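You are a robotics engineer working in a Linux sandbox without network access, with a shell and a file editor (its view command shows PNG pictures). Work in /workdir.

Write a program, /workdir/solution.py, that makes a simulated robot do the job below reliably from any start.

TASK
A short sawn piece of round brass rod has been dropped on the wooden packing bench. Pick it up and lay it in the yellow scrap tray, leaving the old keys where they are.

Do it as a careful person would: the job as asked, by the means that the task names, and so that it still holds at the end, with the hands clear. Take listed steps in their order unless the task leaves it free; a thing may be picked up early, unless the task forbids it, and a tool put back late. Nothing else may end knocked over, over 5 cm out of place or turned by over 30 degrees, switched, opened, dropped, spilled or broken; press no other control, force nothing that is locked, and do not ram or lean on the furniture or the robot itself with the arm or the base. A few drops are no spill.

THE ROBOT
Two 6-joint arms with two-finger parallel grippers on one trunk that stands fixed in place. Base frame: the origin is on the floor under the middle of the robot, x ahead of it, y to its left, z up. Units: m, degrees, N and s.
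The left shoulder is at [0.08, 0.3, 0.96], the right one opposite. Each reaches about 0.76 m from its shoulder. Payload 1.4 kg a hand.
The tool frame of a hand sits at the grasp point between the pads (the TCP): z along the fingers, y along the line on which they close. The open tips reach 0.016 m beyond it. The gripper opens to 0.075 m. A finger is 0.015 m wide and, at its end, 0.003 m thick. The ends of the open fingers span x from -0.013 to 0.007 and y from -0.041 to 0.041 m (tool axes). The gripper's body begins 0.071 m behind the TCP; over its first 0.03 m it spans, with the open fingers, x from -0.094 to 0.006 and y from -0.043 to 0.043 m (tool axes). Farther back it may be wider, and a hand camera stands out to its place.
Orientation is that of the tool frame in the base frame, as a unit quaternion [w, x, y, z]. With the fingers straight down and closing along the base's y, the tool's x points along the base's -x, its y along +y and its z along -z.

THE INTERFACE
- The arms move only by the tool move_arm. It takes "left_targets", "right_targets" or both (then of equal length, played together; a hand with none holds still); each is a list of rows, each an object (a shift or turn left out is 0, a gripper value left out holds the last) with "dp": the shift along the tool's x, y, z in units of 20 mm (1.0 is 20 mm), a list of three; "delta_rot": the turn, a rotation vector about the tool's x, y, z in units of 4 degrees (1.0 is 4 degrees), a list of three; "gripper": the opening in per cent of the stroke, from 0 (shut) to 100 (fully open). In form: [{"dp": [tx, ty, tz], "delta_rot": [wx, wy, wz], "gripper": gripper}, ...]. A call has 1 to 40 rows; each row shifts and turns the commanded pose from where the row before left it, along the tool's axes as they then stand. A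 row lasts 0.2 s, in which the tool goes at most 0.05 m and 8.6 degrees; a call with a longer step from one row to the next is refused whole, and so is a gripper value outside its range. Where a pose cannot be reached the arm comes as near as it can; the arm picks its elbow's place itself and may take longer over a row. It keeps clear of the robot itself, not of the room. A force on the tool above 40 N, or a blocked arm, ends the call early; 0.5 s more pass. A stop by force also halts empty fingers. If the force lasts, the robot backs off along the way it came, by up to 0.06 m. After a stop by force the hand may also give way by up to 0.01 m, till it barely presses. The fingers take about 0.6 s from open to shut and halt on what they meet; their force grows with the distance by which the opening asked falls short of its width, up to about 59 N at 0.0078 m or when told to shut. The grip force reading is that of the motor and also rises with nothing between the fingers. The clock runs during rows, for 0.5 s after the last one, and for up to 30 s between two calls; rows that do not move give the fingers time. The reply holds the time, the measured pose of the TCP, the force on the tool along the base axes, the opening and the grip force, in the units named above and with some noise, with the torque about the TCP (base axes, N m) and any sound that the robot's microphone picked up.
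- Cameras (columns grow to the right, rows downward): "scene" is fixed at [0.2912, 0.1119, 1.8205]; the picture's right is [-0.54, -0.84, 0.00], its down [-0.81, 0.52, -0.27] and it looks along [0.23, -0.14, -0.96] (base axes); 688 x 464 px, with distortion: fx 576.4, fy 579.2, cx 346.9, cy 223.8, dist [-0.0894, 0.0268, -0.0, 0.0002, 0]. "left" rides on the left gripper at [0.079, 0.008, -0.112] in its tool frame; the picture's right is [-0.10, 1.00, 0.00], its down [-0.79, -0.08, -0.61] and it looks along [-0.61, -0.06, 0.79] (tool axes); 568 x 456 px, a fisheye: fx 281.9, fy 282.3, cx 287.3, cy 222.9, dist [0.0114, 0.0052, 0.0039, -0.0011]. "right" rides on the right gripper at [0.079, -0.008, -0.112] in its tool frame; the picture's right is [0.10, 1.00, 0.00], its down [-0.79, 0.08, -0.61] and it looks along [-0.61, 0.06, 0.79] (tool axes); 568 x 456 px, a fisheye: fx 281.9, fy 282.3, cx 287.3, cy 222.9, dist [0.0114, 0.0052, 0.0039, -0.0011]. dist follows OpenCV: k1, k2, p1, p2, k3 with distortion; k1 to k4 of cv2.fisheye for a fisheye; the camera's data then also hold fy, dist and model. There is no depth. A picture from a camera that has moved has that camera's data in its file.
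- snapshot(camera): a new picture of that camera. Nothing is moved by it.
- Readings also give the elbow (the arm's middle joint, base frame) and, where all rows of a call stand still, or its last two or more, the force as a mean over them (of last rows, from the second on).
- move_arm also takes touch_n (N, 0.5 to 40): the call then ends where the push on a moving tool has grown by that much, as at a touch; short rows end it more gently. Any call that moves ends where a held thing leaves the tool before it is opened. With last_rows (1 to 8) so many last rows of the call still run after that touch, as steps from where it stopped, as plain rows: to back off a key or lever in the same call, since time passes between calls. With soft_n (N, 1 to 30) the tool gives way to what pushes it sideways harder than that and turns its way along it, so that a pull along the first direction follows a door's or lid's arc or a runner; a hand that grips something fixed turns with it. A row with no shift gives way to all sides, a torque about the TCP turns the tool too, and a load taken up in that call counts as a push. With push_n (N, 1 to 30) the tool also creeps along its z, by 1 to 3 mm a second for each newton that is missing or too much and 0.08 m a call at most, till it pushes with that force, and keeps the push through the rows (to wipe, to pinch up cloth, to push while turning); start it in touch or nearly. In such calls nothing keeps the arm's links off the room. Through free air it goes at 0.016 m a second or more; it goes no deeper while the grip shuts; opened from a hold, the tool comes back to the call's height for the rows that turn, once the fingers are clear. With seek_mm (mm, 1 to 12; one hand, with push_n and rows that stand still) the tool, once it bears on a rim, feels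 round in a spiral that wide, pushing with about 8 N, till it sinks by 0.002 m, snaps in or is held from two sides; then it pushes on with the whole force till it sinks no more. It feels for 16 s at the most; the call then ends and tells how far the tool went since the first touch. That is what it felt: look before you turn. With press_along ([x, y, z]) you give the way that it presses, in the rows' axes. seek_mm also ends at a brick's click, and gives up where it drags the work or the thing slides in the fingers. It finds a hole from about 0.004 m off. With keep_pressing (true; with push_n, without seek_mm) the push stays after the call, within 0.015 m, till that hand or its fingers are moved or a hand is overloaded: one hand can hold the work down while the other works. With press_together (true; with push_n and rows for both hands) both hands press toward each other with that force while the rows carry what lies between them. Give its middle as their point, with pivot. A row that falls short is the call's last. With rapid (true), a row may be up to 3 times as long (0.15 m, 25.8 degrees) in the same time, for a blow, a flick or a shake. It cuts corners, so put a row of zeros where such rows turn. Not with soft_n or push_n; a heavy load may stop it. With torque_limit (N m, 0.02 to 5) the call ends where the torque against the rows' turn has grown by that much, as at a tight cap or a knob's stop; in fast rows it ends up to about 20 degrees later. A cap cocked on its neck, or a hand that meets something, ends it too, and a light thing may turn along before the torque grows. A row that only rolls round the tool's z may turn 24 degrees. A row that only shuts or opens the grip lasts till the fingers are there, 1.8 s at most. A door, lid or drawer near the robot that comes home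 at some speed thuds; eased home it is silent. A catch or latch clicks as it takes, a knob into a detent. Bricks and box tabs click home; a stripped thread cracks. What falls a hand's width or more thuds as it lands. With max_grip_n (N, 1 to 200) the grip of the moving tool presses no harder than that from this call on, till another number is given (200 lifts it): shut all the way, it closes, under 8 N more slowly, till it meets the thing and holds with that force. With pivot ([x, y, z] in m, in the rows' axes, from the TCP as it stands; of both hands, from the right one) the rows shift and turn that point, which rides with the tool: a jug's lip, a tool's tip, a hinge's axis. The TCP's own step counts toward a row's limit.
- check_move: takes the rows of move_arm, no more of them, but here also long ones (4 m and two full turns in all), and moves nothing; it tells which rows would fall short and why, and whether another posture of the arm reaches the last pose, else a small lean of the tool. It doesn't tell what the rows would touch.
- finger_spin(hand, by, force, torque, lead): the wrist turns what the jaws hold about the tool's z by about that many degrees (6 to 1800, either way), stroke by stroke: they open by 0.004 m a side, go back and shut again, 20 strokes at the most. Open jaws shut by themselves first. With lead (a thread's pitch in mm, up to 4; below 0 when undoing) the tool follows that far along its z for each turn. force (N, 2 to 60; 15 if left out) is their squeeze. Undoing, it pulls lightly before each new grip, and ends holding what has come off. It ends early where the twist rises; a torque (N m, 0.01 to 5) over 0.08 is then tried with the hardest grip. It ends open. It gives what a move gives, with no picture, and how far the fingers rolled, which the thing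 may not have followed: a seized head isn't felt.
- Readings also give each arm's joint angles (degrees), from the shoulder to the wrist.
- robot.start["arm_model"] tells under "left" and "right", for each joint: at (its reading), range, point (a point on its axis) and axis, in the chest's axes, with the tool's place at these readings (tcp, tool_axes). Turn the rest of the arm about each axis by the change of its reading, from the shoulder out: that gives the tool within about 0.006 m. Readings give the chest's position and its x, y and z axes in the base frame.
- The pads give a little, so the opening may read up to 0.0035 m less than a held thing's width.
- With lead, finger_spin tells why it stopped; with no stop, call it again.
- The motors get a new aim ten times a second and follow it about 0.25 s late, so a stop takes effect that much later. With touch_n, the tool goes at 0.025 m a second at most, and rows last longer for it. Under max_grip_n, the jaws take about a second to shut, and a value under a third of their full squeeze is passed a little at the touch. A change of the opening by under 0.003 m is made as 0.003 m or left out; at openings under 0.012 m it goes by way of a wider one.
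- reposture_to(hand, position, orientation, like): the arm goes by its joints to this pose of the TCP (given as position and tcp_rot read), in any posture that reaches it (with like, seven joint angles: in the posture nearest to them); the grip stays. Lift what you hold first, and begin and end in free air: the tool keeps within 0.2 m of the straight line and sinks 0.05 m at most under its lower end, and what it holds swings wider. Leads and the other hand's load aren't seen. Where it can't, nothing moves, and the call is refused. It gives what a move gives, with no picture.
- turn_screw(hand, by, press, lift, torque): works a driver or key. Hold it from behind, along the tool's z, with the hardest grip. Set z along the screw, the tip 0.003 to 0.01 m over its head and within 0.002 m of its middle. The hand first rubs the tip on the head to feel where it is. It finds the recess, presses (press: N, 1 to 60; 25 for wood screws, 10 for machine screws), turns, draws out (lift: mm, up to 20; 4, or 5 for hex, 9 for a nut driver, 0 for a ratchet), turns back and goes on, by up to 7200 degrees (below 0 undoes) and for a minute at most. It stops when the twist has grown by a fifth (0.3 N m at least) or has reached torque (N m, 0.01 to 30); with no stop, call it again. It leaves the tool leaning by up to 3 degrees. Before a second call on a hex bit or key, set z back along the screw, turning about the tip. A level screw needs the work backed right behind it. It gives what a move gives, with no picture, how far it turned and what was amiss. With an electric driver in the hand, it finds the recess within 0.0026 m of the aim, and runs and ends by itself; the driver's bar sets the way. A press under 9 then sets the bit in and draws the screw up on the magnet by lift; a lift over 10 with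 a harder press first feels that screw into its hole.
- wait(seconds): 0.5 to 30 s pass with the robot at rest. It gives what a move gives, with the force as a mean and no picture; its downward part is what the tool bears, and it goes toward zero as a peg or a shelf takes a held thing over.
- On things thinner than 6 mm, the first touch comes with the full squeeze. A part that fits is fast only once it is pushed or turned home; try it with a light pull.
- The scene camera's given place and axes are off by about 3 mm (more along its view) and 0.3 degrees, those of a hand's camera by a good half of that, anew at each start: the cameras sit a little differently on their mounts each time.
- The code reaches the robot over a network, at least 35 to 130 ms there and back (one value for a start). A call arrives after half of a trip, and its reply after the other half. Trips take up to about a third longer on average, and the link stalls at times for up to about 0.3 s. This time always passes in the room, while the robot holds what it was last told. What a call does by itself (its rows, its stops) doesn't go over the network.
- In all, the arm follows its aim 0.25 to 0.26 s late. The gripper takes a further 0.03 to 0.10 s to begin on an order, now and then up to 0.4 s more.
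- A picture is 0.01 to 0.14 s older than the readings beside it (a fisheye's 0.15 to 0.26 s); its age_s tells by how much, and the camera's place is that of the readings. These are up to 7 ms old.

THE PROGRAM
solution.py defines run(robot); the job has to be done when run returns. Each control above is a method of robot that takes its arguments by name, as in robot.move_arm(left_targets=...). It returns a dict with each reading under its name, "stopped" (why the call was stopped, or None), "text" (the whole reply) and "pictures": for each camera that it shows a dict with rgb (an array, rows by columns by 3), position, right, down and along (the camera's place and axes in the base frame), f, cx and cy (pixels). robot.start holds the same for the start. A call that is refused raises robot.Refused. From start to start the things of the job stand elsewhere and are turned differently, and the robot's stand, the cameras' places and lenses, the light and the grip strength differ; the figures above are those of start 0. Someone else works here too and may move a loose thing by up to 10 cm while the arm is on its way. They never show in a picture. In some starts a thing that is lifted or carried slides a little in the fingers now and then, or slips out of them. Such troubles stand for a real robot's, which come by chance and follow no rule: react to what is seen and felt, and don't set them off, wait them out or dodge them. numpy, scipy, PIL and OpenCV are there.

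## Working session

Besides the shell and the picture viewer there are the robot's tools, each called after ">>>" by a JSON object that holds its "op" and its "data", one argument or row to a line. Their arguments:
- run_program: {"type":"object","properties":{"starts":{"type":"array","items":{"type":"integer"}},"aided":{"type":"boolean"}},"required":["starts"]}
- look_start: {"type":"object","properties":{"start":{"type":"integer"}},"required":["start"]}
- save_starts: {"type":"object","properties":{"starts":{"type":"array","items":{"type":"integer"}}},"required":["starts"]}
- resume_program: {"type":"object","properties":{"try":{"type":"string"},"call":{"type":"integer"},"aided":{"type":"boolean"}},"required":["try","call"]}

Start 0 reads:
t: 0.0
left_position: [0.3975, 0.303, 0.8853]
left_tcp_rot: [0.002, -0.001, 1.0, 0.003]
left_wrist_force: [0.6, -0.1, 0.0]
left_wrist_torque: [0.0, 0.01, 0.03]
left_gripper_width: 0.0749
left_gripper_force: 0.0
left_joint angles: [-0.3, 26.6, 0.0, 93.3, 59.9, 90.4, -0.2]
left_elbow: [0.1981, 0.301, 1.1961]
right_position: [0.3942, -0.3012, 0.8848]
right_tcp_rot: [-0.006, -0.001, 1.0, 0.002]
right_wrist_force: [-0.8, 0.1, -0.1]
right_wrist_torque: [0.0, 0.01, 0.0]
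right_gripper_width: 0.0749
right_gripper_force: 0.1
right_joint angles: [-0.2, 26.8, 0.0, 93.3, 60.5, 89.8, -0.3]
right_elbow: [0.199, -0.301, 1.196]
chest position: [0.0001, 0.0, 0.9601]
chest axes: [[1.0, 0.0, 0.0], [0.0, 1.0, 0.0], [0.0, 0.0, 1.0]]
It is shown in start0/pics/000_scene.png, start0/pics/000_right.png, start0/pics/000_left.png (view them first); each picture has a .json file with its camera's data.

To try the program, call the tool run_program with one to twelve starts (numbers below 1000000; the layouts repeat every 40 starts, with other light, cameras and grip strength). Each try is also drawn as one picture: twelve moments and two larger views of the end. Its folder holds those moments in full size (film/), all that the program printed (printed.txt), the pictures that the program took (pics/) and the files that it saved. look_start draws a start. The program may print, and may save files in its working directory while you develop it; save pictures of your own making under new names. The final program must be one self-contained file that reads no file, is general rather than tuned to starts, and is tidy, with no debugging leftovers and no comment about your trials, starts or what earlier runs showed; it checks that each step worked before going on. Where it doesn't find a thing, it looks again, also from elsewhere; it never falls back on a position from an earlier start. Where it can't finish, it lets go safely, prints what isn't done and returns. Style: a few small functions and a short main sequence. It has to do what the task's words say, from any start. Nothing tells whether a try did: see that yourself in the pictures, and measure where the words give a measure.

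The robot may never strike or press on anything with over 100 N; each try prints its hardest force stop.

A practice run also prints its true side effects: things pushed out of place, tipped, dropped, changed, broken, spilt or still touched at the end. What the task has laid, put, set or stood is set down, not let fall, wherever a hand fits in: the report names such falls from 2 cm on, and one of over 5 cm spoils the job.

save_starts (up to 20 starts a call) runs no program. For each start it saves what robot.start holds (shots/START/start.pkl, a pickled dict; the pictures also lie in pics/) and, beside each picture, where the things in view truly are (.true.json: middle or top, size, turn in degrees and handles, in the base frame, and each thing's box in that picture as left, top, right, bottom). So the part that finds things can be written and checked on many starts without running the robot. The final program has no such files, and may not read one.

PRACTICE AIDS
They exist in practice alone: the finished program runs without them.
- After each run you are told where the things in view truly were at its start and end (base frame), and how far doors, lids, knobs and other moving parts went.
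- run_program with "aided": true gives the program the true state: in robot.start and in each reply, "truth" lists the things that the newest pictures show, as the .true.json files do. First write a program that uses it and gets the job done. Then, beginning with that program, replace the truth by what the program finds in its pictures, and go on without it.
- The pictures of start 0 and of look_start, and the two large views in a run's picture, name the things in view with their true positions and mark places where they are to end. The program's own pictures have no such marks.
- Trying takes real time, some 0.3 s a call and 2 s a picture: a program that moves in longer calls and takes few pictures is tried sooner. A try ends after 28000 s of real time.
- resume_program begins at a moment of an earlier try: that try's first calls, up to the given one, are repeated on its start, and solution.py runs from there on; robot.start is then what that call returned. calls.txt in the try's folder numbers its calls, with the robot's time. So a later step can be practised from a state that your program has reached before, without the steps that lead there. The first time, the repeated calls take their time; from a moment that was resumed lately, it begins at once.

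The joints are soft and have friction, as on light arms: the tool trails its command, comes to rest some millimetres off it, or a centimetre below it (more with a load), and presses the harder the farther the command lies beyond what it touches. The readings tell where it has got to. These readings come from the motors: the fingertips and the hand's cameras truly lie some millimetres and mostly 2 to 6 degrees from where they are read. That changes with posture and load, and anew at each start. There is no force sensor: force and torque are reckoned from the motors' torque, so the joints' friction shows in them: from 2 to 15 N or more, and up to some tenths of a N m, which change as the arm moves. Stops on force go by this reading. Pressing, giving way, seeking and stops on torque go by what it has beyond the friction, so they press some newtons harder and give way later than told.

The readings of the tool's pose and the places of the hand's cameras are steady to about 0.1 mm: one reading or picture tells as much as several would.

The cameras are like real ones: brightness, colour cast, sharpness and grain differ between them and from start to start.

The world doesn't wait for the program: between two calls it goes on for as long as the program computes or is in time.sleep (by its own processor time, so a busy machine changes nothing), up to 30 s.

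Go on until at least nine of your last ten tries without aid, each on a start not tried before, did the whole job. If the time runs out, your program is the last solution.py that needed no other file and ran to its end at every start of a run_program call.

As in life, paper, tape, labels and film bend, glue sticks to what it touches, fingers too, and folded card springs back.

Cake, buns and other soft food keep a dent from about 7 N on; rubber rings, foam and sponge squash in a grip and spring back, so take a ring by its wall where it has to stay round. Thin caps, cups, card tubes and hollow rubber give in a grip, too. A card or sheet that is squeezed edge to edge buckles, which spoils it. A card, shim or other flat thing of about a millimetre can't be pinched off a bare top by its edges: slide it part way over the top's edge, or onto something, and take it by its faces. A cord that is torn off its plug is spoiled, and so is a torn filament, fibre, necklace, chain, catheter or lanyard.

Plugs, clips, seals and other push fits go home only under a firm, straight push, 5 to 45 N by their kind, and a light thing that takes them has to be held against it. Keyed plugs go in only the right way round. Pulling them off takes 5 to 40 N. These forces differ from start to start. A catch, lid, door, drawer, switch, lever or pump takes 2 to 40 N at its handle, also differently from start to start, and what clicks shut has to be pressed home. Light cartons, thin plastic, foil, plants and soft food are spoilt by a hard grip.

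```bash
cd /workdir; ls -laR . | head -50; cat start0/pics/*.json; nproc; python3 -c "import cv2, numpy, scipy; print(cv2.__version__, numpy.__version__, scipy.__version__)"
```

```text
.:
total 16
drwxr-xr-x  4 agent agent 4096 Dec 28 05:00 .
drwxr-xr-x 22 root  root  4096 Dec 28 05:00 ..
drwxr-xr-x  2 agent agent 4096 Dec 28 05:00 pics
drwxr-xr-x  3 agent agent 4096 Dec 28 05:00 start0

./pics:
total 8
drwxr-xr-x 2 agent agent 4096 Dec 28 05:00 .
drwxr-xr-x 4 agent agent 4096 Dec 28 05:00 ..

./start0:
total 12
drwxr-xr-x 3 agent agent 4096 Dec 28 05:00 .
drwxr-xr-x 4 agent agent 4096 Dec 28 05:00 ..
drwxr-xr-x 2 agent agent 4096 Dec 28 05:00 pics

./start0/pics:
total 1140
drwxr-xr-x 2 agent agent   4096 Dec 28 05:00 .
drwxr-xr-x 3 agent agent   4096 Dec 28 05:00 ..
-rw-r--r-- 1 agent agent    275 Jan  1  1970 000_left.json
-rw-r--r-- 1 agent agent 319683 Jan  1  1970 000_left.png
-rw-r--r-- 1 agent agent    275 Jan  1  1970 000_right.json
-rw-r--r-- 1 agent agent 358418 Jan  1  1970 000_right.png
-rw-r--r-- 1 agent agent    272 Jan  1  1970 000_scene.json
-rw-r--r-- 1 agent agent 460036 Jan  1  1970 000_scene.png
{"position": [0.3192, 0.3093, 0.9974], "right": [0.0987, 0.9951, 0.0084], "down": [0.7861, -0.0832, 0.6125], "along": [0.6102, -0.0538, -0.7904], "f": 281.9, "cx": 287.3, "cy": 222.9, "fy": 282.3, "dist": [0.0114, 0.0052, 0.0039, -0.0011], "model": "fisheye", "age_s": 0.226}{"position": [0.3167, -0.3101, 0.9988], "right": [-0.0969, 0.9953, 0.0055], "down": [0.7952, 0.0741, 0.6018], "along": [0.5985, 0.0627, -0.7987], "f": 281.9, "cx": 287.3, "cy": 222.9, "fy": 282.3, "dist": [0.0114, 0.0052, 0.0039, -0.0011], "model": "fisheye", "age_s": 0.167}{"position": [0.2912, 0.1119, 1.8205], "right": [-0.5379, -0.843, 0.0], "down": [-0.8119, 0.518, -0.2694], "along":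 [0.2272, -0.1449, -0.963], "f": 576.4, "cx": 346.9, "cy": 223.8, "fy": 579.2, "dist": [-0.0894, 0.0268, -0.0, 0.0002, 0], "model": "radial", "age_s": 0.094}2
4.12.0 2.3.5 1.16.1
```

View /workdir/start0/pics/000_scene.png

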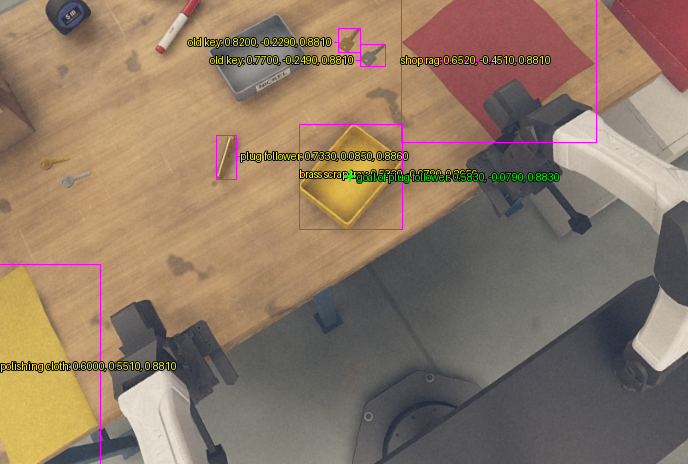

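View /workdir/start0/pics/000_right.png

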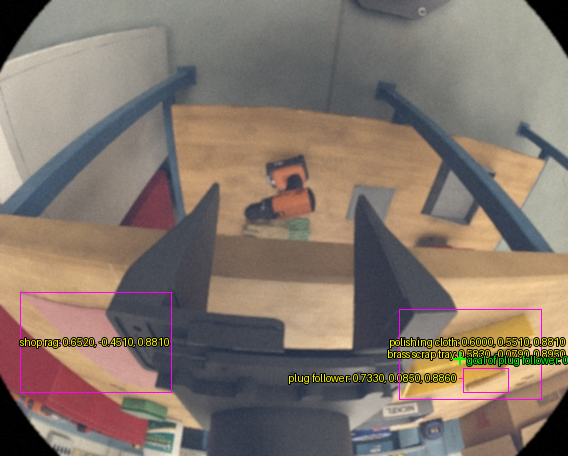

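View /workdir/start0/pics/000_left.png

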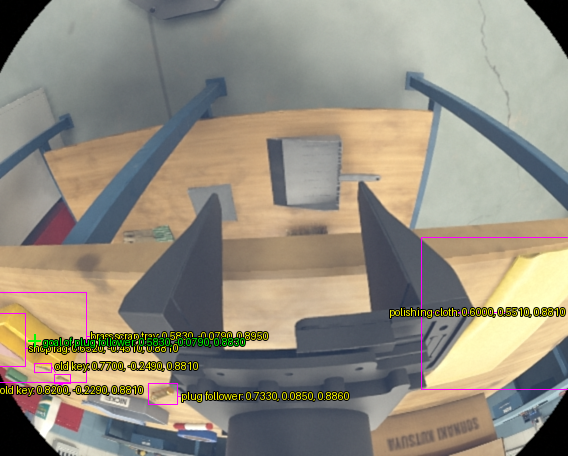

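>>> {"op": "save_starts", "data": {
  "starts": [0,1,2,3,4,5,6,7,8,9,10,11,12,13,14,15,16,17,18,19]
}}

```text
shots/0: start.pkl, pics/000_scene.true.json, pics/000_right.true.json, pics/000_left.true.json
shots/1: start.pkl, pics/000_scene.true.json, pics/000_right.true.json, pics/000_left.true.json
shots/2: start.pkl, pics/000_scene.true.json, pics/000_right.true.json, pics/000_left.true.json
shots/3: start.pkl, pics/000_scene.true.json, pics/000_right.true.json, pics/000_left.true.json
shots/4: start.pkl, pics/000_scene.true.json, pics/000_right.true.json, pics/000_left.true.json
shots/5: start.pkl, pics/000_scene.true.json, pics/000_right.true.json, pics/000_left.true.json
shots/6: start.pkl, pics/000_scene.true.json, pics/000_right.true.json, pics/000_left.true.json
shots/7: start.pkl, pics/000_scene.true.json, pics/000_right.true.json, pics/000_left.true.json
shots/8: start.pkl, pics/000_scene.true.json, pics/000_right.true.json, pics/000_left.true.json
shots/9: start.pkl, pics/000_scene.true.json, pics/000_right.true.json, pics/000_left.true.json
shots/10: start.pkl, pics/000_scene.true.json, pics/000_right.true.json, pics/000_left.true.json
shots/11: start.pkl, pics/000_scene.true.json, pics/000_right.true.json, pics/000_left.true.json
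shots/12: start.pkl, pics/000_scene.true.json, pics/000_right.true.json, pics/000_left.true.json
shots/13: start.pkl, pics/000_scene.true.json, pics/000_right.true.json, pics/000_left.true.json
shots/14: start.pkl, pics/000_scene.true.json, pics/000_right.true.json, pics/000_left.true.json
shots/15: start.pkl, pics/000_scene.true.json, pics/000_right.true.json, pics/000_left.true.json
shots/16: start.pkl, pics/000_scene.true.json, pics/000_right.true.json, pics/000_left.true.json
shots/17: start.pkl, pics/000_scene.true.json, pics/000_right.true.json, pics/000_left.true.json
shots/18: start.pkl, pics/000_scene.true.json, pics/000_right.true.json, pics/000_left.true.json
shots/19: start.pkl, pics/000_scene.true.json, pics/000_right.true.json, pics/000_left.true.json
```

```bash
cd /workdir; ls -R shots/0; cat shots/0/pics/000_scene.true.json; python3 -c "
import pickle
d=pickle.load(open('shots/0/start.pkl','rb'))
for k,v in d.items():
    if k=='pictures':
        for c,p in v.items(): print(c,{a:(b.shape if a=='rgb' else b) for a,b in p.items()})
    else: print(k,repr(v))
"
python3 -c "
import json,pickle
for i in range(20):
    t=json.load(open(f'shots/{i}/pics/000_scene.true.json'))
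    print(i,t)
" | cut -c1-1200 | head -5
```

```text
shots/0:
pics
start.pkl

shots/0/pics:
000_left.json
000_left.png
000_left.true.json
000_right.json
000_right.png
000_right.true.json
000_scene.json
000_scene.png
000_scene.true.json
{"time_s": 0.0, "things": [{"name": "plug follower", "centre": [0.733, 0.085, 0.886], "size": [0.08, 0.013, 0.013], "yaw": -45.0, "tilt": 0, "foot_top_z": [0.88, 0.893], "box": [216, 135, 236, 179]}, {"name": "brass scrap tray", "top": [0.583, -0.079, 0.883], "size": [0.142, 0.102], "yaw": 109.0}, {"name": "brass scrap tray", "centre": [0.583, -0.079, 0.895], "size": [0.15, 0.11, 0.03], "yaw": 109.0, "tilt": 0, "foot_top_z": [0.88, 0.91], "box": [299, 124, 402, 229]}, {"name": "shop rag", "centre": [0.652, -0.451, 0.881], "corners": [[0.533, -0.593, 0.881], [0.794, -0.563, 0.881], [0.762, -0.306, 0.883], [0.5, -0.335, 0.881]], "top_z": 0.883, "own_corners": [[0.5, -0.335, 0.881], [0.533, -0.593, 0.881], [0.794, -0.563, 0.881], [0.762, -0.306, 0.883]], "lies_open": 1.0, "box": [401, -24, 596, 142]}, {"name": "polishing cloth", "centre": [0.6, 0.551, 0.881], "corners": [[0.451, 0.476, 0.881], [0.752, 0.473, 0.881], [0.749, 0.624, 0.881], [0.448, 0.627, 0.881]], "top_z": 0.886, "own_corners": [[0.448, 0.627, 0.881], [0.449, 0.623, 0.883], [0.749, 0.623, 0.883], [0.749, 0.624, 0.881]], "lies_open": 0.52, "box": [-17, 264, 100, 469]}, {"name": "old key", "centre": [0.77, -0.249, 0.881], "size": [0.056, 0.024, 0.002], "yaw": -76.0, "tilt": 0, "foot_top_z": [0.88, 0.882], "box": [360, 44, 385, 66]}, {"name": "old key", "centre": [0.82, -0.229, 0.881], "size": [0.056, 0.024, 0.002], "yaw": -65.0, "tilt": 0, "foot_top_z": [0.88, 0.882], "box": [338, 28, 360, 52]}]}stopped None
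text 't: 0.0\nleft_position: [0.3975, 0.303, 0.8853]\nleft_tcp_rot: [0.002, -0.001, 1.0, 0.003]\nleft_wrist_force: [0.6, -0.1, 0.0]\nleft_wrist_torque: [0.0, 0.01, 0.03]\nleft_gripper_width: 0.0749\nleft_gripper_force: 0.0\nleft_joint angles: [-0.3, 26.6, 0.0, 93.3, 59.9, 90.4, -0.2]\nleft_elbow: [0.1981, 0.301, 1.1961]\nright_position: [0.3942, -0.3012, 0.8848]\nright_tcp_rot: [-0.006, -0.001, 1.0, 0.002]\nright_wrist_force: [-0.8, 0.1, -0.1]\nright_wrist_torque: [0.0, 0.01, 0.0]\nright_gripper_width: 0.0749\nright_gripper_force: 0.1\nright_joint angles: [-0.2, 26.8, 0.0, 93.3, 60.5, 89.8, -0.3]\nright_elbow: [0.199, -0.301, 1.196]\nchest position: [0.0001, 0.0, 0.9601]\nchest axes: [[1.0, 0.0, 0.0], [0.0, 1.0, 0.0], [0.0, 0.0, 1.0]]'
t 0.0
left_position [0.3975, 0.303, 0.8853]
left_tcp_rot [0.002, -0.001, 1.0, 0.003]
left_wrist_force [0.6, -0.1, 0.0]
left_wrist_torque [0.0, 0.01, 0.03]
left_gripper_width 0.0749
left_gripper_force 0.0
left_joint angles [-0.3, 26.6, 0.0, 93.3, 59.9, 90.4, -0.2]
left_elbow [0.1981, 0.301, 1.1961]
right_position [0.3942, -0.3012, 0.8848]
right_tcp_rot [-0.006, -0.001, 1.0, 0.002]
right_wrist_force [-0.8, 0.1, -0.1]
right_wrist_torque [0.0, 0.01, 0.0]
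right_gripper_width 0.0749
right_gripper_force 0.1
right_joint angles [-0.2, 26.8, 0.0, 93.3, 60.5, 89.8, -0.3]
right_elbow [0.199, -0.301, 1.196]
chest position [0.0001, 0.0, 0.9601]
chest axes [[1.0, 0.0, 0.0], [0.0, 1.0, 0.0], [0.0, 0.0, 1.0]]
scene {'position': array([0.2912, 0.1119, 1.8205]), 'right': array([-0.5379, -0.843 ,  0.    ]), 'down': array([-0.8119,  0.518 , -0.2694]), 'along': array([ 0.2272, -0.1449, -0.963 ]), 'f': 576.4, 'cx': 346.9, 'cy': 223.8, 'fy': 579.2, 'dist': array([-0.0894,  0.0268, -0.    ,  0.0002,  0.    ]), 'model': 'radial', 'age_s': 0.094, 'rgb': (464, 688, 3)}
right {'position': array([ 0.3167, -0.3101,  0.9988]), 'right': array([-0.0969,  0.9953,  0.0055]), 'down': array([0.7952, 0.0741, 0.6018]), 'along': array([ 0.5985,  0.0627, -0.7987]), 'f': 281.9, 'cx': 287.3, 'cy': 222.9, 'fy': 282.3, 'dist': array([ 0.0114,  0.0052,  0.0039, -0.0011]), 'model': 'fisheye', 'age_s': 0.167, 'rgb': (456, 568, 3)}
left {'position': array([0.3192, 0.3093, 0.9974]), 'right': array([0.0987, 0.9951, 0.0084]), 'down': array([ 0.7861, -0.0832,  0.6125]), 'along': array([ 0.6102, -0.0538, -0.7904]), 'f': 281.9, 'cx': 287.3, 'cy': 222.9, 'fy': 282.3, 'dist': array([ 0.0114,  0.0052,  0.0039, -0.0011]), 'model': 'fisheye', 'age_s': 0.226, 'rgb': (456, 568, 3)}
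arm_model {'left': {'at': [-0.29, 26.65, 0.0, 93.25, 59.94, 90.39, -0.23], 'range': [[-148.0, 173.0], [-88.0, 118.0], [0.0, 0.0], [2.0, 175.0], [-88.0, 88.0], [2.0, 178.0], [-118.0, 118.0]], 'point': [[0.06, 0.3, -0.0409], [0.08, 0.3001, 0.0], [0.08, 0.3001, 0.0], [0.1984, 0.3007, 0.236], [0.4407, 0.3019, 0.1658], [0.4804, 0.3022, 0.0919], [0.441, 0.3022, 0.0565]], 'axis': [[0.0, 0.0, -1.0], [-0.0051, 1.0, 0.0], [0.0, 0.0, 0.0], [-0.0051, 1.0, 0.0], [-0.0051, 1.0, 0.0], [1.0, 0.0051, 0.0028], [-0.0027, -0.0068, 1.0]], 'slides': [False, False, False, False, False, False, False], 'tcp': [0.3974, 0.303, -0.0746], 'tool_axes': [[-1.0, -0.0011, -0.0027], [-0.0011, 1.0, 0.0068], [0.0027, 0.0068, -1.0]]}, 'right': {'at': [-0.24, 26.83, 0.0, 93.33, 60.55, 89.85, -0.32], 'range': [[-148.0, 173.0], [-88.0, 118.0], [0.0, 0.0], [2.0, 175.0], [-88.0, 88.0], [2.0, 178.0], [-118.0, 118.0]], 'point': [[0.06, -0.3, -0.0409], [0.08, -0.3001, 0.0], [0.08, -0.3001, 0.0], [0.1992, -0.3006, 0.2356], [0.4411, -0.3016, 0.1644], [0.4797, -0.3018, 0.0899], [0.4398, -0.3015, 0.0551]], 'axis': [[0.0, 0.0, 1.0], [0.0042, 1.0, 0.0], [0.0, 0.0, 0.0], [0.0042, 1.0, 0.0], [0.0042, 1.0, 0.0], [-0.9999, 0.0042, 0.0124], [-0.0123, 0.0027, -0.9999]], 'slides': [False, False, False, False, False, False, False], 'tcp': [0.3942, -0.3012, -0.0754], 'tool_axes': [[-0.9999, -0.0015, 0.0123], [-0.0014, 1.0, 0.0027], [-0.0123, 0.0027, -0.9999]]}}
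0 {'time_s': 0.0, 'things': [{'name': 'plug follower', 'centre': [0.733, 0.085, 0.886], 'size': [0.08, 0.013, 0.013], 'yaw': -45.0, 'tilt': 0, 'foot_top_z': [0.88, 0.893], 'box': [216, 135, 236, 179]}, {'name': 'brass scrap tray', 'top': [0.583, -0.079, 0.883], 'size': [0.142, 0.102], 'yaw': 109.0}, {'name': 'brass scrap tray', 'centre': [0.583, -0.079, 0.895], 'size': [0.15, 0.11, 0.03], 'yaw': 109.0, 'tilt': 0, 'foot_top_z': [0.88, 0.91], 'box': [299, 124, 402, 229]}, {'name': 'shop rag', 'centre': [0.652, -0.451, 0.881], 'corners': [[0.533, -0.593, 0.881], [0.794, -0.563, 0.881], [0.762, -0.306, 0.883], [0.5, -0.335, 0.881]], 'top_z': 0.883, 'own_corners': [[0.5, -0.335, 0.881], [0.533, -0.593, 0.881], [0.794, -0.563, 0.881], [0.762, -0.306, 0.883]], 'lies_open': 1.0, 'box': [401, -24, 596, 142]}, {'name': 'polishing cloth', 'centre': [0.6, 0.551, 0.881], 'corners': [[0.451, 0.476, 0.881], [0.752, 0.473, 0.881], [0.749, 0.624, 0.881], [0.448, 0.627, 0.881]], 'top_z': 0.886, 'own_corners': [[0.448, 0.627, 0.881], [0.449, 0.623, 0.883], [0.749, 0.623, 0.883], [0.749, 0.624, 0.881]], 'lies_open': 0.52, 'box': [-17, 264, 100, 469]}, {'name': 'old key', 'centre': [0.77, -0.249, 0.881
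1 {'time_s': 0.0, 'things': [{'name': 'plug follower', 'centre': [0.516, 0.151, 0.886], 'size': [0.08, 0.013, 0.013], 'yaw': 31.0, 'tilt': 0, 'foot_top_z': [0.88, 0.893], 'box': [228, 231, 265, 268]}, {'name': 'brass scrap tray', 'top': [0.627, -0.089, 0.883], 'size': [0.142, 0.102], 'yaw': 96.0}, {'name': 'shop rag', 'centre': [0.652, -0.451, 0.881], 'corners': [[0.533, -0.593, 0.881], [0.794, -0.563, 0.881], [0.762, -0.306, 0.883], [0.5, -0.335, 0.881]], 'top_z': 0.883, 'own_corners': [[0.5, -0.335, 0.881], [0.533, -0.593, 0.881], [0.794, -0.563, 0.881], [0.762, -0.306, 0.883]], 'lies_open': 1.0, 'box': [454, 25, 639, 181]}, {'name': 'brass scrap tray', 'centre': [0.627, -0.089, 0.895], 'size': [0.15, 0.11, 0.03], 'yaw': 96.0, 'tilt': 0, 'foot_top_z': [0.88, 0.91], 'box': [316, 114, 415, 198]}, {'name': 'polishing cloth', 'centre': [0.6, 0.551, 0.881], 'corners': [[0.451, 0.476, 0.881], [0.752, 0.473, 0.881], [0.749, 0.624, 0.881], [0.448, 0.627, 0.881]], 'top_z': 0.886, 'own_corners': [[0.448, 0.627, 0.881], [0.449, 0.623, 0.883], [0.749, 0.623, 0.883], [0.749, 0.624, 0.881]], 'lies_open': 0.52, 'box': [-16, 172, 68, 360]}, {'name': 'old key', 'centre': [0.77, -0.249, 0.881], 's
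2 {'time_s': 0.0, 'things': [{'name': 'plug follower', 'centre': [0.59, 0.301, 0.886], 'size': [0.08, 0.013, 0.013], 'yaw': -145.0, 'tilt': 0, 'foot_top_z': [0.88, 0.893], 'box': [196, 121, 223, 163]}, {'name': 'brass scrap tray', 'top': [0.519, -0.092, 0.883], 'size': [0.142, 0.102], 'yaw': -109.0}, {'name': 'brass scrap tray', 'centre': [0.519, -0.092, 0.895], 'size': [0.15, 0.11, 0.03], 'yaw': -109.0, 'tilt': 0, 'foot_top_z': [0.88, 0.91], 'box': [377, 156, 482, 251]}, {'name': 'shop rag', 'centre': [0.652, -0.401, 0.881], 'corners': [[0.533, -0.543, 0.881], [0.794, -0.513, 0.881], [0.762, -0.256, 0.883], [0.5, -0.285, 0.881]], 'top_z': 0.883, 'own_corners': [[0.5, -0.285, 0.881], [0.533, -0.543, 0.881], [0.794, -0.513, 0.881], [0.762, -0.256, 0.883]], 'lies_open': 1.0, 'box': [529, 78, 681, 225]}, {'name': 'polishing cloth', 'centre': [0.6, 0.601, 0.881], 'corners': [[0.451, 0.526, 0.881], [0.752, 0.523, 0.881], [0.749, 0.674, 0.881], [0.448, 0.677, 0.881]], 'top_z': 0.886, 'own_corners': [[0.448, 0.677, 0.881], [0.449, 0.673, 0.883], [0.749, 0.673, 0.883], [0.749, 0.674, 0.881]], 'lies_open': 0.52, 'box': [-5, 40, 106, 207]}, {'name': 'old key', 'centre': [0.77, -0.199, 0.881]
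3 {'time_s': 0.0, 'things': [{'name': 'plug follower', 'centre': [0.592, 0.004, 0.886], 'size': [0.08, 0.013, 0.013], 'yaw': -57.0, 'tilt': 0, 'foot_top_z': [0.88, 0.893], 'box': [285, 191, 292, 230]}, {'name': 'brass scrap tray', 'top': [0.664, -0.133, 0.883], 'size': [0.142, 0.102], 'yaw': -23.0}, {'name': 'brass scrap tray', 'centre': [0.664, -0.133, 0.895], 'size': [0.15, 0.11, 0.03], 'yaw': -23.0, 'tilt': 0, 'foot_top_z': [0.88, 0.91], 'box': [256, 96, 337, 181]}, {'name': 'polishing cloth', 'centre': [0.65, 0.501, 0.881], 'corners': [[0.501, 0.426, 0.881], [0.802, 0.423, 0.881], [0.799, 0.574, 0.881], [0.498, 0.577, 0.881]], 'top_z': 0.886, 'own_corners': [[0.498, 0.577, 0.881], [0.499, 0.573, 0.883], [0.799, 0.573, 0.883], [0.799, 0.574, 0.881]], 'lies_open': 0.52, 'box': [32, 326, 202, 474]}, {'name': 'shop rag', 'centre': [0.702, -0.501, 0.881], 'corners': [[0.583, -0.643, 0.881], [0.844, -0.613, 0.881], [0.812, -0.356, 0.883], [0.55, -0.385, 0.881]], 'top_z': 0.883, 'own_corners': [[0.55, -0.385, 0.881], [0.583, -0.643, 0.881], [0.844, -0.613, 0.881], [0.812, -0.356, 0.883]], 'lies_open': 1.0, 'box': [300, -28, 451, 72]}, {'name': 'old key', 'centre': [0.82, -0.299, 0.881
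4 {'time_s': 0.0, 'things': [{'name': 'plug follower', 'centre': [0.507, 0.232, 0.886], 'size': [0.08, 0.013, 0.013], 'yaw': -54.0, 'tilt': 0, 'foot_top_z': [0.88, 0.893], 'box': [203, 191, 232, 229]}, {'name': 'brass scrap tray', 'top': [0.562, 0.062, 0.883], 'size': [0.142, 0.102], 'yaw': 165.0}, {'name': 'shop rag', 'centre': [0.652, -0.401, 0.881], 'corners': [[0.533, -0.543, 0.881], [0.794, -0.513, 0.881], [0.762, -0.256, 0.883], [0.5, -0.285, 0.881]], 'top_z': 0.883, 'own_corners': [[0.5, -0.285, 0.881], [0.533, -0.543, 0.881], [0.794, -0.513, 0.881], [0.762, -0.256, 0.883]], 'lies_open': 1.0, 'box': [450, -24, 646, 130]}, {'name': 'brass scrap tray', 'centre': [0.562, 0.062, 0.895], 'size': [0.15, 0.11, 0.03], 'yaw': 165.0, 'tilt': 0, 'foot_top_z': [0.88, 0.91], 'box': [269, 103, 339, 198]}, {'name': 'old key', 'centre': [0.707, 0.381, 0.881], 'size': [0.056, 0.024, 0.002], 'yaw': -100.0, 'tilt': 0, 'foot_top_z': [0.88, 0.882], 'box': [86, 119, 119, 134]}, {'name': 'polishing cloth', 'centre': [0.6, 0.601, 0.881], 'corners': [[0.451, 0.526, 0.881], [0.752, 0.523, 0.881], [0.749, 0.674, 0.881], [0.448, 0.677, 0.881]], 'top_z': 0.886, 'own_corners': [[0.448, 0.677, 0.881], [0.Exception ignored on flushing sys.stdout:
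BrokenPipeError: [Errno 32] Broken pipe
```

```bash
cd /workdir; python3 -c "
import json,pickle,numpy as np,cv2
ims=[]
for i in range(20):
    t=json.load(open(f'shots/{i}/pics/000_scene.true.json'))['things']
    d=pickle.load(open(f'shots/{i}/start.pkl','rb'))
    s=d['pictures']['scene']
    print(i,[(x['name'][:8],x['centre'],x.get('size'),x.get('yaw')) for x in t if x['name'] in('plug follower','brass scrap tray') and 'centre' in x], sorted(set(x['name'] for x in t))[:0], s['position'], s['f'], s['rgb'].shape, d['left_position'],d['right_position'])
    print('    ',[(x['name'],x['centre'][:2]) for x in t if x['name'] not in('plug follower','brass scrap tray')])
    im=s['rgb'].copy(); cv2.putText(im,str(i),(5,25),0,0.9,(255,0,255),2)
    ims.append(cv2.resize(im,(688,464)))
for k in range(0,20,6):
    a=ims[k:k+6]
    while len(a)<6:a.append(a[0]*0)
    cv2.imwrite(f'pics/m{k//6}.png',np.vstack([np.hstack(a[j:j+2]) for j in (0,2,4)])[:,:,::-1])
"

```

```text
0 [('plug fol', [0.733, 0.085, 0.886], [0.08, 0.013, 0.013], -45.0), ('brass sc', [0.583, -0.079, 0.895], [0.15, 0.11, 0.03], 109.0)] [] [0.2912 0.1119 1.8205] 576.4 (464, 688, 3) [0.3975, 0.303, 0.8853] [0.3942, -0.3012, 0.8848]
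     [('shop rag', [0.652, -0.451]), ('polishing cloth', [0.6, 0.551]), ('old key', [0.77, -0.249]), ('old key', [0.82, -0.229])]
1 [('plug fol', [0.516, 0.151, 0.886], [0.08, 0.013, 0.013], 31.0), ('brass sc', [0.627, -0.089, 0.895], [0.15, 0.11, 0.03], 96.0)] [] [0.2505 0.0468 1.812 ] 560.2 (464, 688, 3) [0.397, 0.3021, 0.885] [0.3974, -0.303, 0.8846]
     [('shop rag', [0.652, -0.451]), ('polishing cloth', [0.6, 0.551]), ('old key', [0.77, -0.249]), ('old key', [0.82, -0.229]), ('old key', [0.832, 0.331])]
2 [('plug fol', [0.59, 0.301, 0.886], [0.08, 0.013, 0.013], -145.0), ('brass sc', [0.519, -0.092, 0.895], [0.15, 0.11, 0.03], -109.0)] [] [0.33   0.0281 1.8784] 584.9 (464, 688, 3) [0.3955, 0.3024, 0.8884] [0.3982, -0.3024, 0.8846]
     [('shop rag', [0.652, -0.401]), ('polishing cloth', [0.6, 0.601]), ('old key', [0.77, -0.199]), ('old key', [0.795, 0.381]), ('old key', [0.82, -0.179])]
3 [('plug fol', [0.592, 0.004, 0.886], [0.08, 0.013, 0.013], -57.0), ('brass sc', [0.664, -0.133, 0.895], [0.15, 0.11, 0.03], -23.0)] [] [0.3473 0.1655 1.8261] 480.8 (464, 688, 3) [0.3988, 0.3025, 0.885] [0.3979, -0.3032, 0.8843]
     [('polishing cloth', [0.65, 0.501]), ('shop rag', [0.702, -0.501]), ('old key', [0.82, -0.299]), ('old key', [0.82, 0.213])]
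4 [('plug fol', [0.507, 0.232, 0.886], [0.08, 0.013, 0.013], -54.0), ('brass sc', [0.562, 0.062, 0.895], [0.15, 0.11, 0.03], 165.0)] [] [0.2991 0.0658 1.8207] 584.9 (464, 688, 3) [0.3977, 0.3008, 0.8864] [0.3975, -0.2995, 0.8855]
     [('shop rag', [0.652, -0.401]), ('old key', [0.707, 0.381]), ('polishing cloth', [0.6, 0.601]), ('old key', [0.757, 0.401]), ('old key', [0.77, -0.199]), ('old key', [0.82, -0.179])]
5 [('plug fol', [0.81, 0.083, 0.886], [0.08, 0.013, 0.013], 157.0), ('brass sc', [0.692, -0.193, 0.895], [0.15, 0.11, 0.03], 87.0)] [] [0.3421 0.127  1.8449] 467.2 (464, 688, 3) [0.3988, 0.2974, 0.8845] [0.3969, -0.303, 0.8844]
     [('polishing cloth', [0.65, 0.501]), ('shop rag', [0.702, -0.501]), ('old key', [0.82, -0.299])]
6 [('plug fol', [0.529, 0.04, 0.886], [0.08, 0.013, 0.013], -46.0), ('brass sc', [0.545, -0.192, 0.895], [0.15, 0.11, 0.03], 83.0)] [] [0.2872 0.1712 1.8057] 472.5 (464, 688, 3) [0.3985, 0.3023, 0.8856] [0.3978, -0.3032, 0.8845]
     [('polishing cloth', [0.6, 0.501]), ('shop rag', [0.652, -0.501]), ('old key', [0.77, -0.299]), ('old key', [0.77, 0.222]), ('old key', [0.82, -0.279]), ('old key', [0.82, 0.242])]
7 [('plug fol', [0.701, 0.157, 0.886], [0.08, 0.013, 0.013], 156.0), ('brass sc', [0.62, -0.082, 0.895], [0.15, 0.11, 0.03], -42.0)] [] [ 0.2801 -0.1594  1.8051] 465.0 (464, 688, 3) [0.3977, 0.299, 0.885] [0.3977, -0.3, 0.8842]
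     [('shop rag', [0.652, -0.451]), ('polishing cloth', [0.6, 0.551]), ('old key', [0.77, -0.249]), ('old key', [0.82, -0.229]), ('old key', [0.83, 0.331])]
8 [('plug fol', [0.625, 0.103, 0.886], [0.08, 0.013, 0.013], -170.0), ('brass sc', [0.591, -0.023, 0.895], [0.15, 0.11, 0.03], -97.0)] [] [0.2657 0.1387 2.1679] 584.9 (464, 688, 3) [0.3976, 0.3007, 0.8845] [0.3998, -0.2996, 0.8848]
     [('polishing cloth', [0.6, 0.501]), ('shop rag', [0.652, -0.501]), ('old key', [0.77, -0.299]), ('old key', [0.82, -0.279]), ('old key', [0.818, 0.281])]
9 [('plug fol', [0.67, 0.088, 0.886], [0.08, 0.013, 0.013], 70.0), ('brass sc', [0.543, -0.031, 0.895], [0.15, 0.11, 0.03], -134.0)] [] [ 0.2503 -0.093   1.8068] 547.2 (464, 688, 3) [0.3989, 0.3017, 0.8849] [0.3936, -0.3006, 0.8843]
     [('shop rag', [0.652, -0.451]), ('polishing cloth', [0.6, 0.551]), ('old key', [0.77, 0.29]), ('old key', [0.77, -0.249]), ('old key', [0.82, 0.31]), ('old key', [0.82, -0.229])]
10 [('plug fol', [0.586, 0.167, 0.886], [0.08, 0.013, 0.013], -170.0), ('brass sc', [0.554, -0.116, 0.895], [0.15, 0.11, 0.03], -144.0)] [] [0.3526 0.062  1.8323] 584.9 (464, 688, 3) [0.3951, 0.3032, 0.8891] [0.3996, -0.3003, 0.8848]
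     [('polishing cloth', [0.6, 0.501]), ('shop rag', [0.652, -0.501]), ('old key', [0.77, -0.299]), ('old key', [0.77, 0.366]), ('old key', [0.82, -0.279]), ('old key', [0.82, 0.386])]
11 [('plug fol', [0.518, 0.107, 0.886], [0.08, 0.013, 0.013], 148.0), ('brass sc', [0.574, -0.144, 0.895], [0.15, 0.11, 0.03], 152.0)] [] [0.2282 0.1652 1.7867] 531.4 (464, 688, 3) [0.3983, 0.2998, 0.8855] [0.398, -0.2994, 0.8844]
     [('shop rag', [0.652, -0.451]), ('old key', [0.707, 0.331]), ('polishing cloth', [0.6, 0.551]), ('old key', [0.757, 0.351]), ('old key', [0.77, -0.249]), ('old key', [0.82, -0.229])]
12 [('plug fol', [0.635, 0.178, 0.886], [0.08, 0.013, 0.013], -20.0), ('brass sc', [0.521, 0.054, 0.895], [0.15, 0.11, 0.03], -104.0)] [] [ 0.2226 -0.1478  1.7908] 498.4 (464, 688, 3) [0.3968, 0.3027, 0.8852] [0.3971, -0.303, 0.8845]
     [('shop rag', [0.652, -0.451]), ('polishing cloth', [0.6, 0.551]), ('old key', [0.717, 0.331]), ('old key', [0.767, 0.351]), ('old key', [0.77, -0.249]), ('old key', [0.82, -0.229])]
13 [('plug fol', [0.743, 0.163, 0.886], [0.08, 0.013, 0.013], -169.0), ('brass sc', [0.646, -0.083, 0.895], [0.15, 0.11, 0.03], -16.0)] [] [0.3264 0.0627 1.8388] 584.9 (464, 688, 3) [0.3968, 0.2982, 0.8852] [0.3976, -0.2998, 0.8846]
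     [('shop rag', [0.702, -0.401]), ('polishing cloth', [0.65, 0.601]), ('old key', [0.82, -0.199])]
14 [('plug fol', [0.614, 0.21, 0.886], [0.08, 0.013, 0.013], -151.0), ('brass sc', [0.648, -0.063, 0.895], [0.15, 0.11, 0.03], 87.0)] [] [ 0.3001 -0.0762  1.8243] 554.5 (464, 688, 3) [0.3982, 0.3032, 0.8906] [0.3969, -0.2998, 0.8827]
     [('shop rag', [0.652, -0.401]), ('polishing cloth', [0.6, 0.601]), ('old key', [0.77, -0.199]), ('old key', [0.82, -0.179])]
15 [('plug fol', [0.645, 0.218, 0.886], [0.08, 0.013, 0.013], 121.0), ('brass sc', [0.653, -0.055, 0.895], [0.15, 0.11, 0.03], -62.0)] [] [0.5856 0.1666 1.8542] 584.9 (464, 688, 3) [0.3996, 0.3003, 0.8855] [0.3984, -0.2999, 0.8845]
     [('shop rag', [0.652, -0.451]), ('polishing cloth', [0.6, 0.551]), ('old key', [0.77, -0.249]), ('old key', [0.805, 0.331]), ('old key', [0.82, -0.229])]
16 [('plug fol', [0.49, 0.07, 0.886], [0.08, 0.013, 0.013], -9.0), ('brass sc', [0.569, -0.168, 0.895], [0.15, 0.11, 0.03], 116.0)] [] [0.3476 0.1461 1.8198] 584.9 (464, 688, 3) [0.3943, 0.303, 0.8871] [0.3969, -0.2996, 0.8845]
     [('polishing cloth', [0.6, 0.501]), ('shop rag', [0.652, -0.501]), ('old key', [0.77, -0.299]), ('old key', [0.77, 0.334]), ('old key', [0.82, -0.279]), ('old key', [0.82, 0.354])]
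17 [('plug fol', [0.693, 0.179, 0.886], [0.08, 0.013, 0.013], 101.0), ('brass sc', [0.578, -0.006, 0.895], [0.15, 0.11, 0.03], -38.0)] [] [0.309  0.1704 1.8115] 584.9 (464, 688, 3) [0.3987, 0.3009, 0.8851] [0.3945, -0.302, 0.8847]
     [('shop rag', [0.652, -0.451]), ('polishing cloth', [0.6, 0.551]), ('old key', [0.738, 0.331]), ('old key', [0.77, -0.249]), ('old key', [0.788, 0.351]), ('old key', [0.82, -0.229])]
18 [('plug fol', [0.654, 0.113, 0.886], [0.08, 0.013, 0.013], -159.0), ('brass sc', [0.651, -0.093, 0.895], [0.15, 0.11, 0.03], 116.0)] [] [0.2938 0.1246 1.8155] 535.3 (464, 688, 3) [0.3968, 0.2975, 0.8853] [0.3979, -0.2995, 0.8844]
     [('shop rag', [0.652, -0.451]), ('polishing cloth', [0.6, 0.551]), ('old key', [0.77, -0.249]), ('old key', [0.82, -0.229])]
19 [('plug fol', [0.518, 0.089, 0.886], [0.08, 0.013, 0.013], 92.0), ('brass sc', [0.644, -0.008, 0.895], [0.15, 0.11, 0.03], -145.0)] [] [0.5827 0.2533 1.8056] 584.9 (464, 688, 3) [0.3972, 0.3033, 0.886] [0.3991, -0.2998, 0.8849]
     [('shop rag', [0.652, -0.451]), ('old key', [0.711, 0.331]), ('polishing cloth', [0.6, 0.551]), ('old key', [0.761, 0.351]), ('old key', [0.77, -0.249]), ('old key', [0.82, -0.229])]
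```

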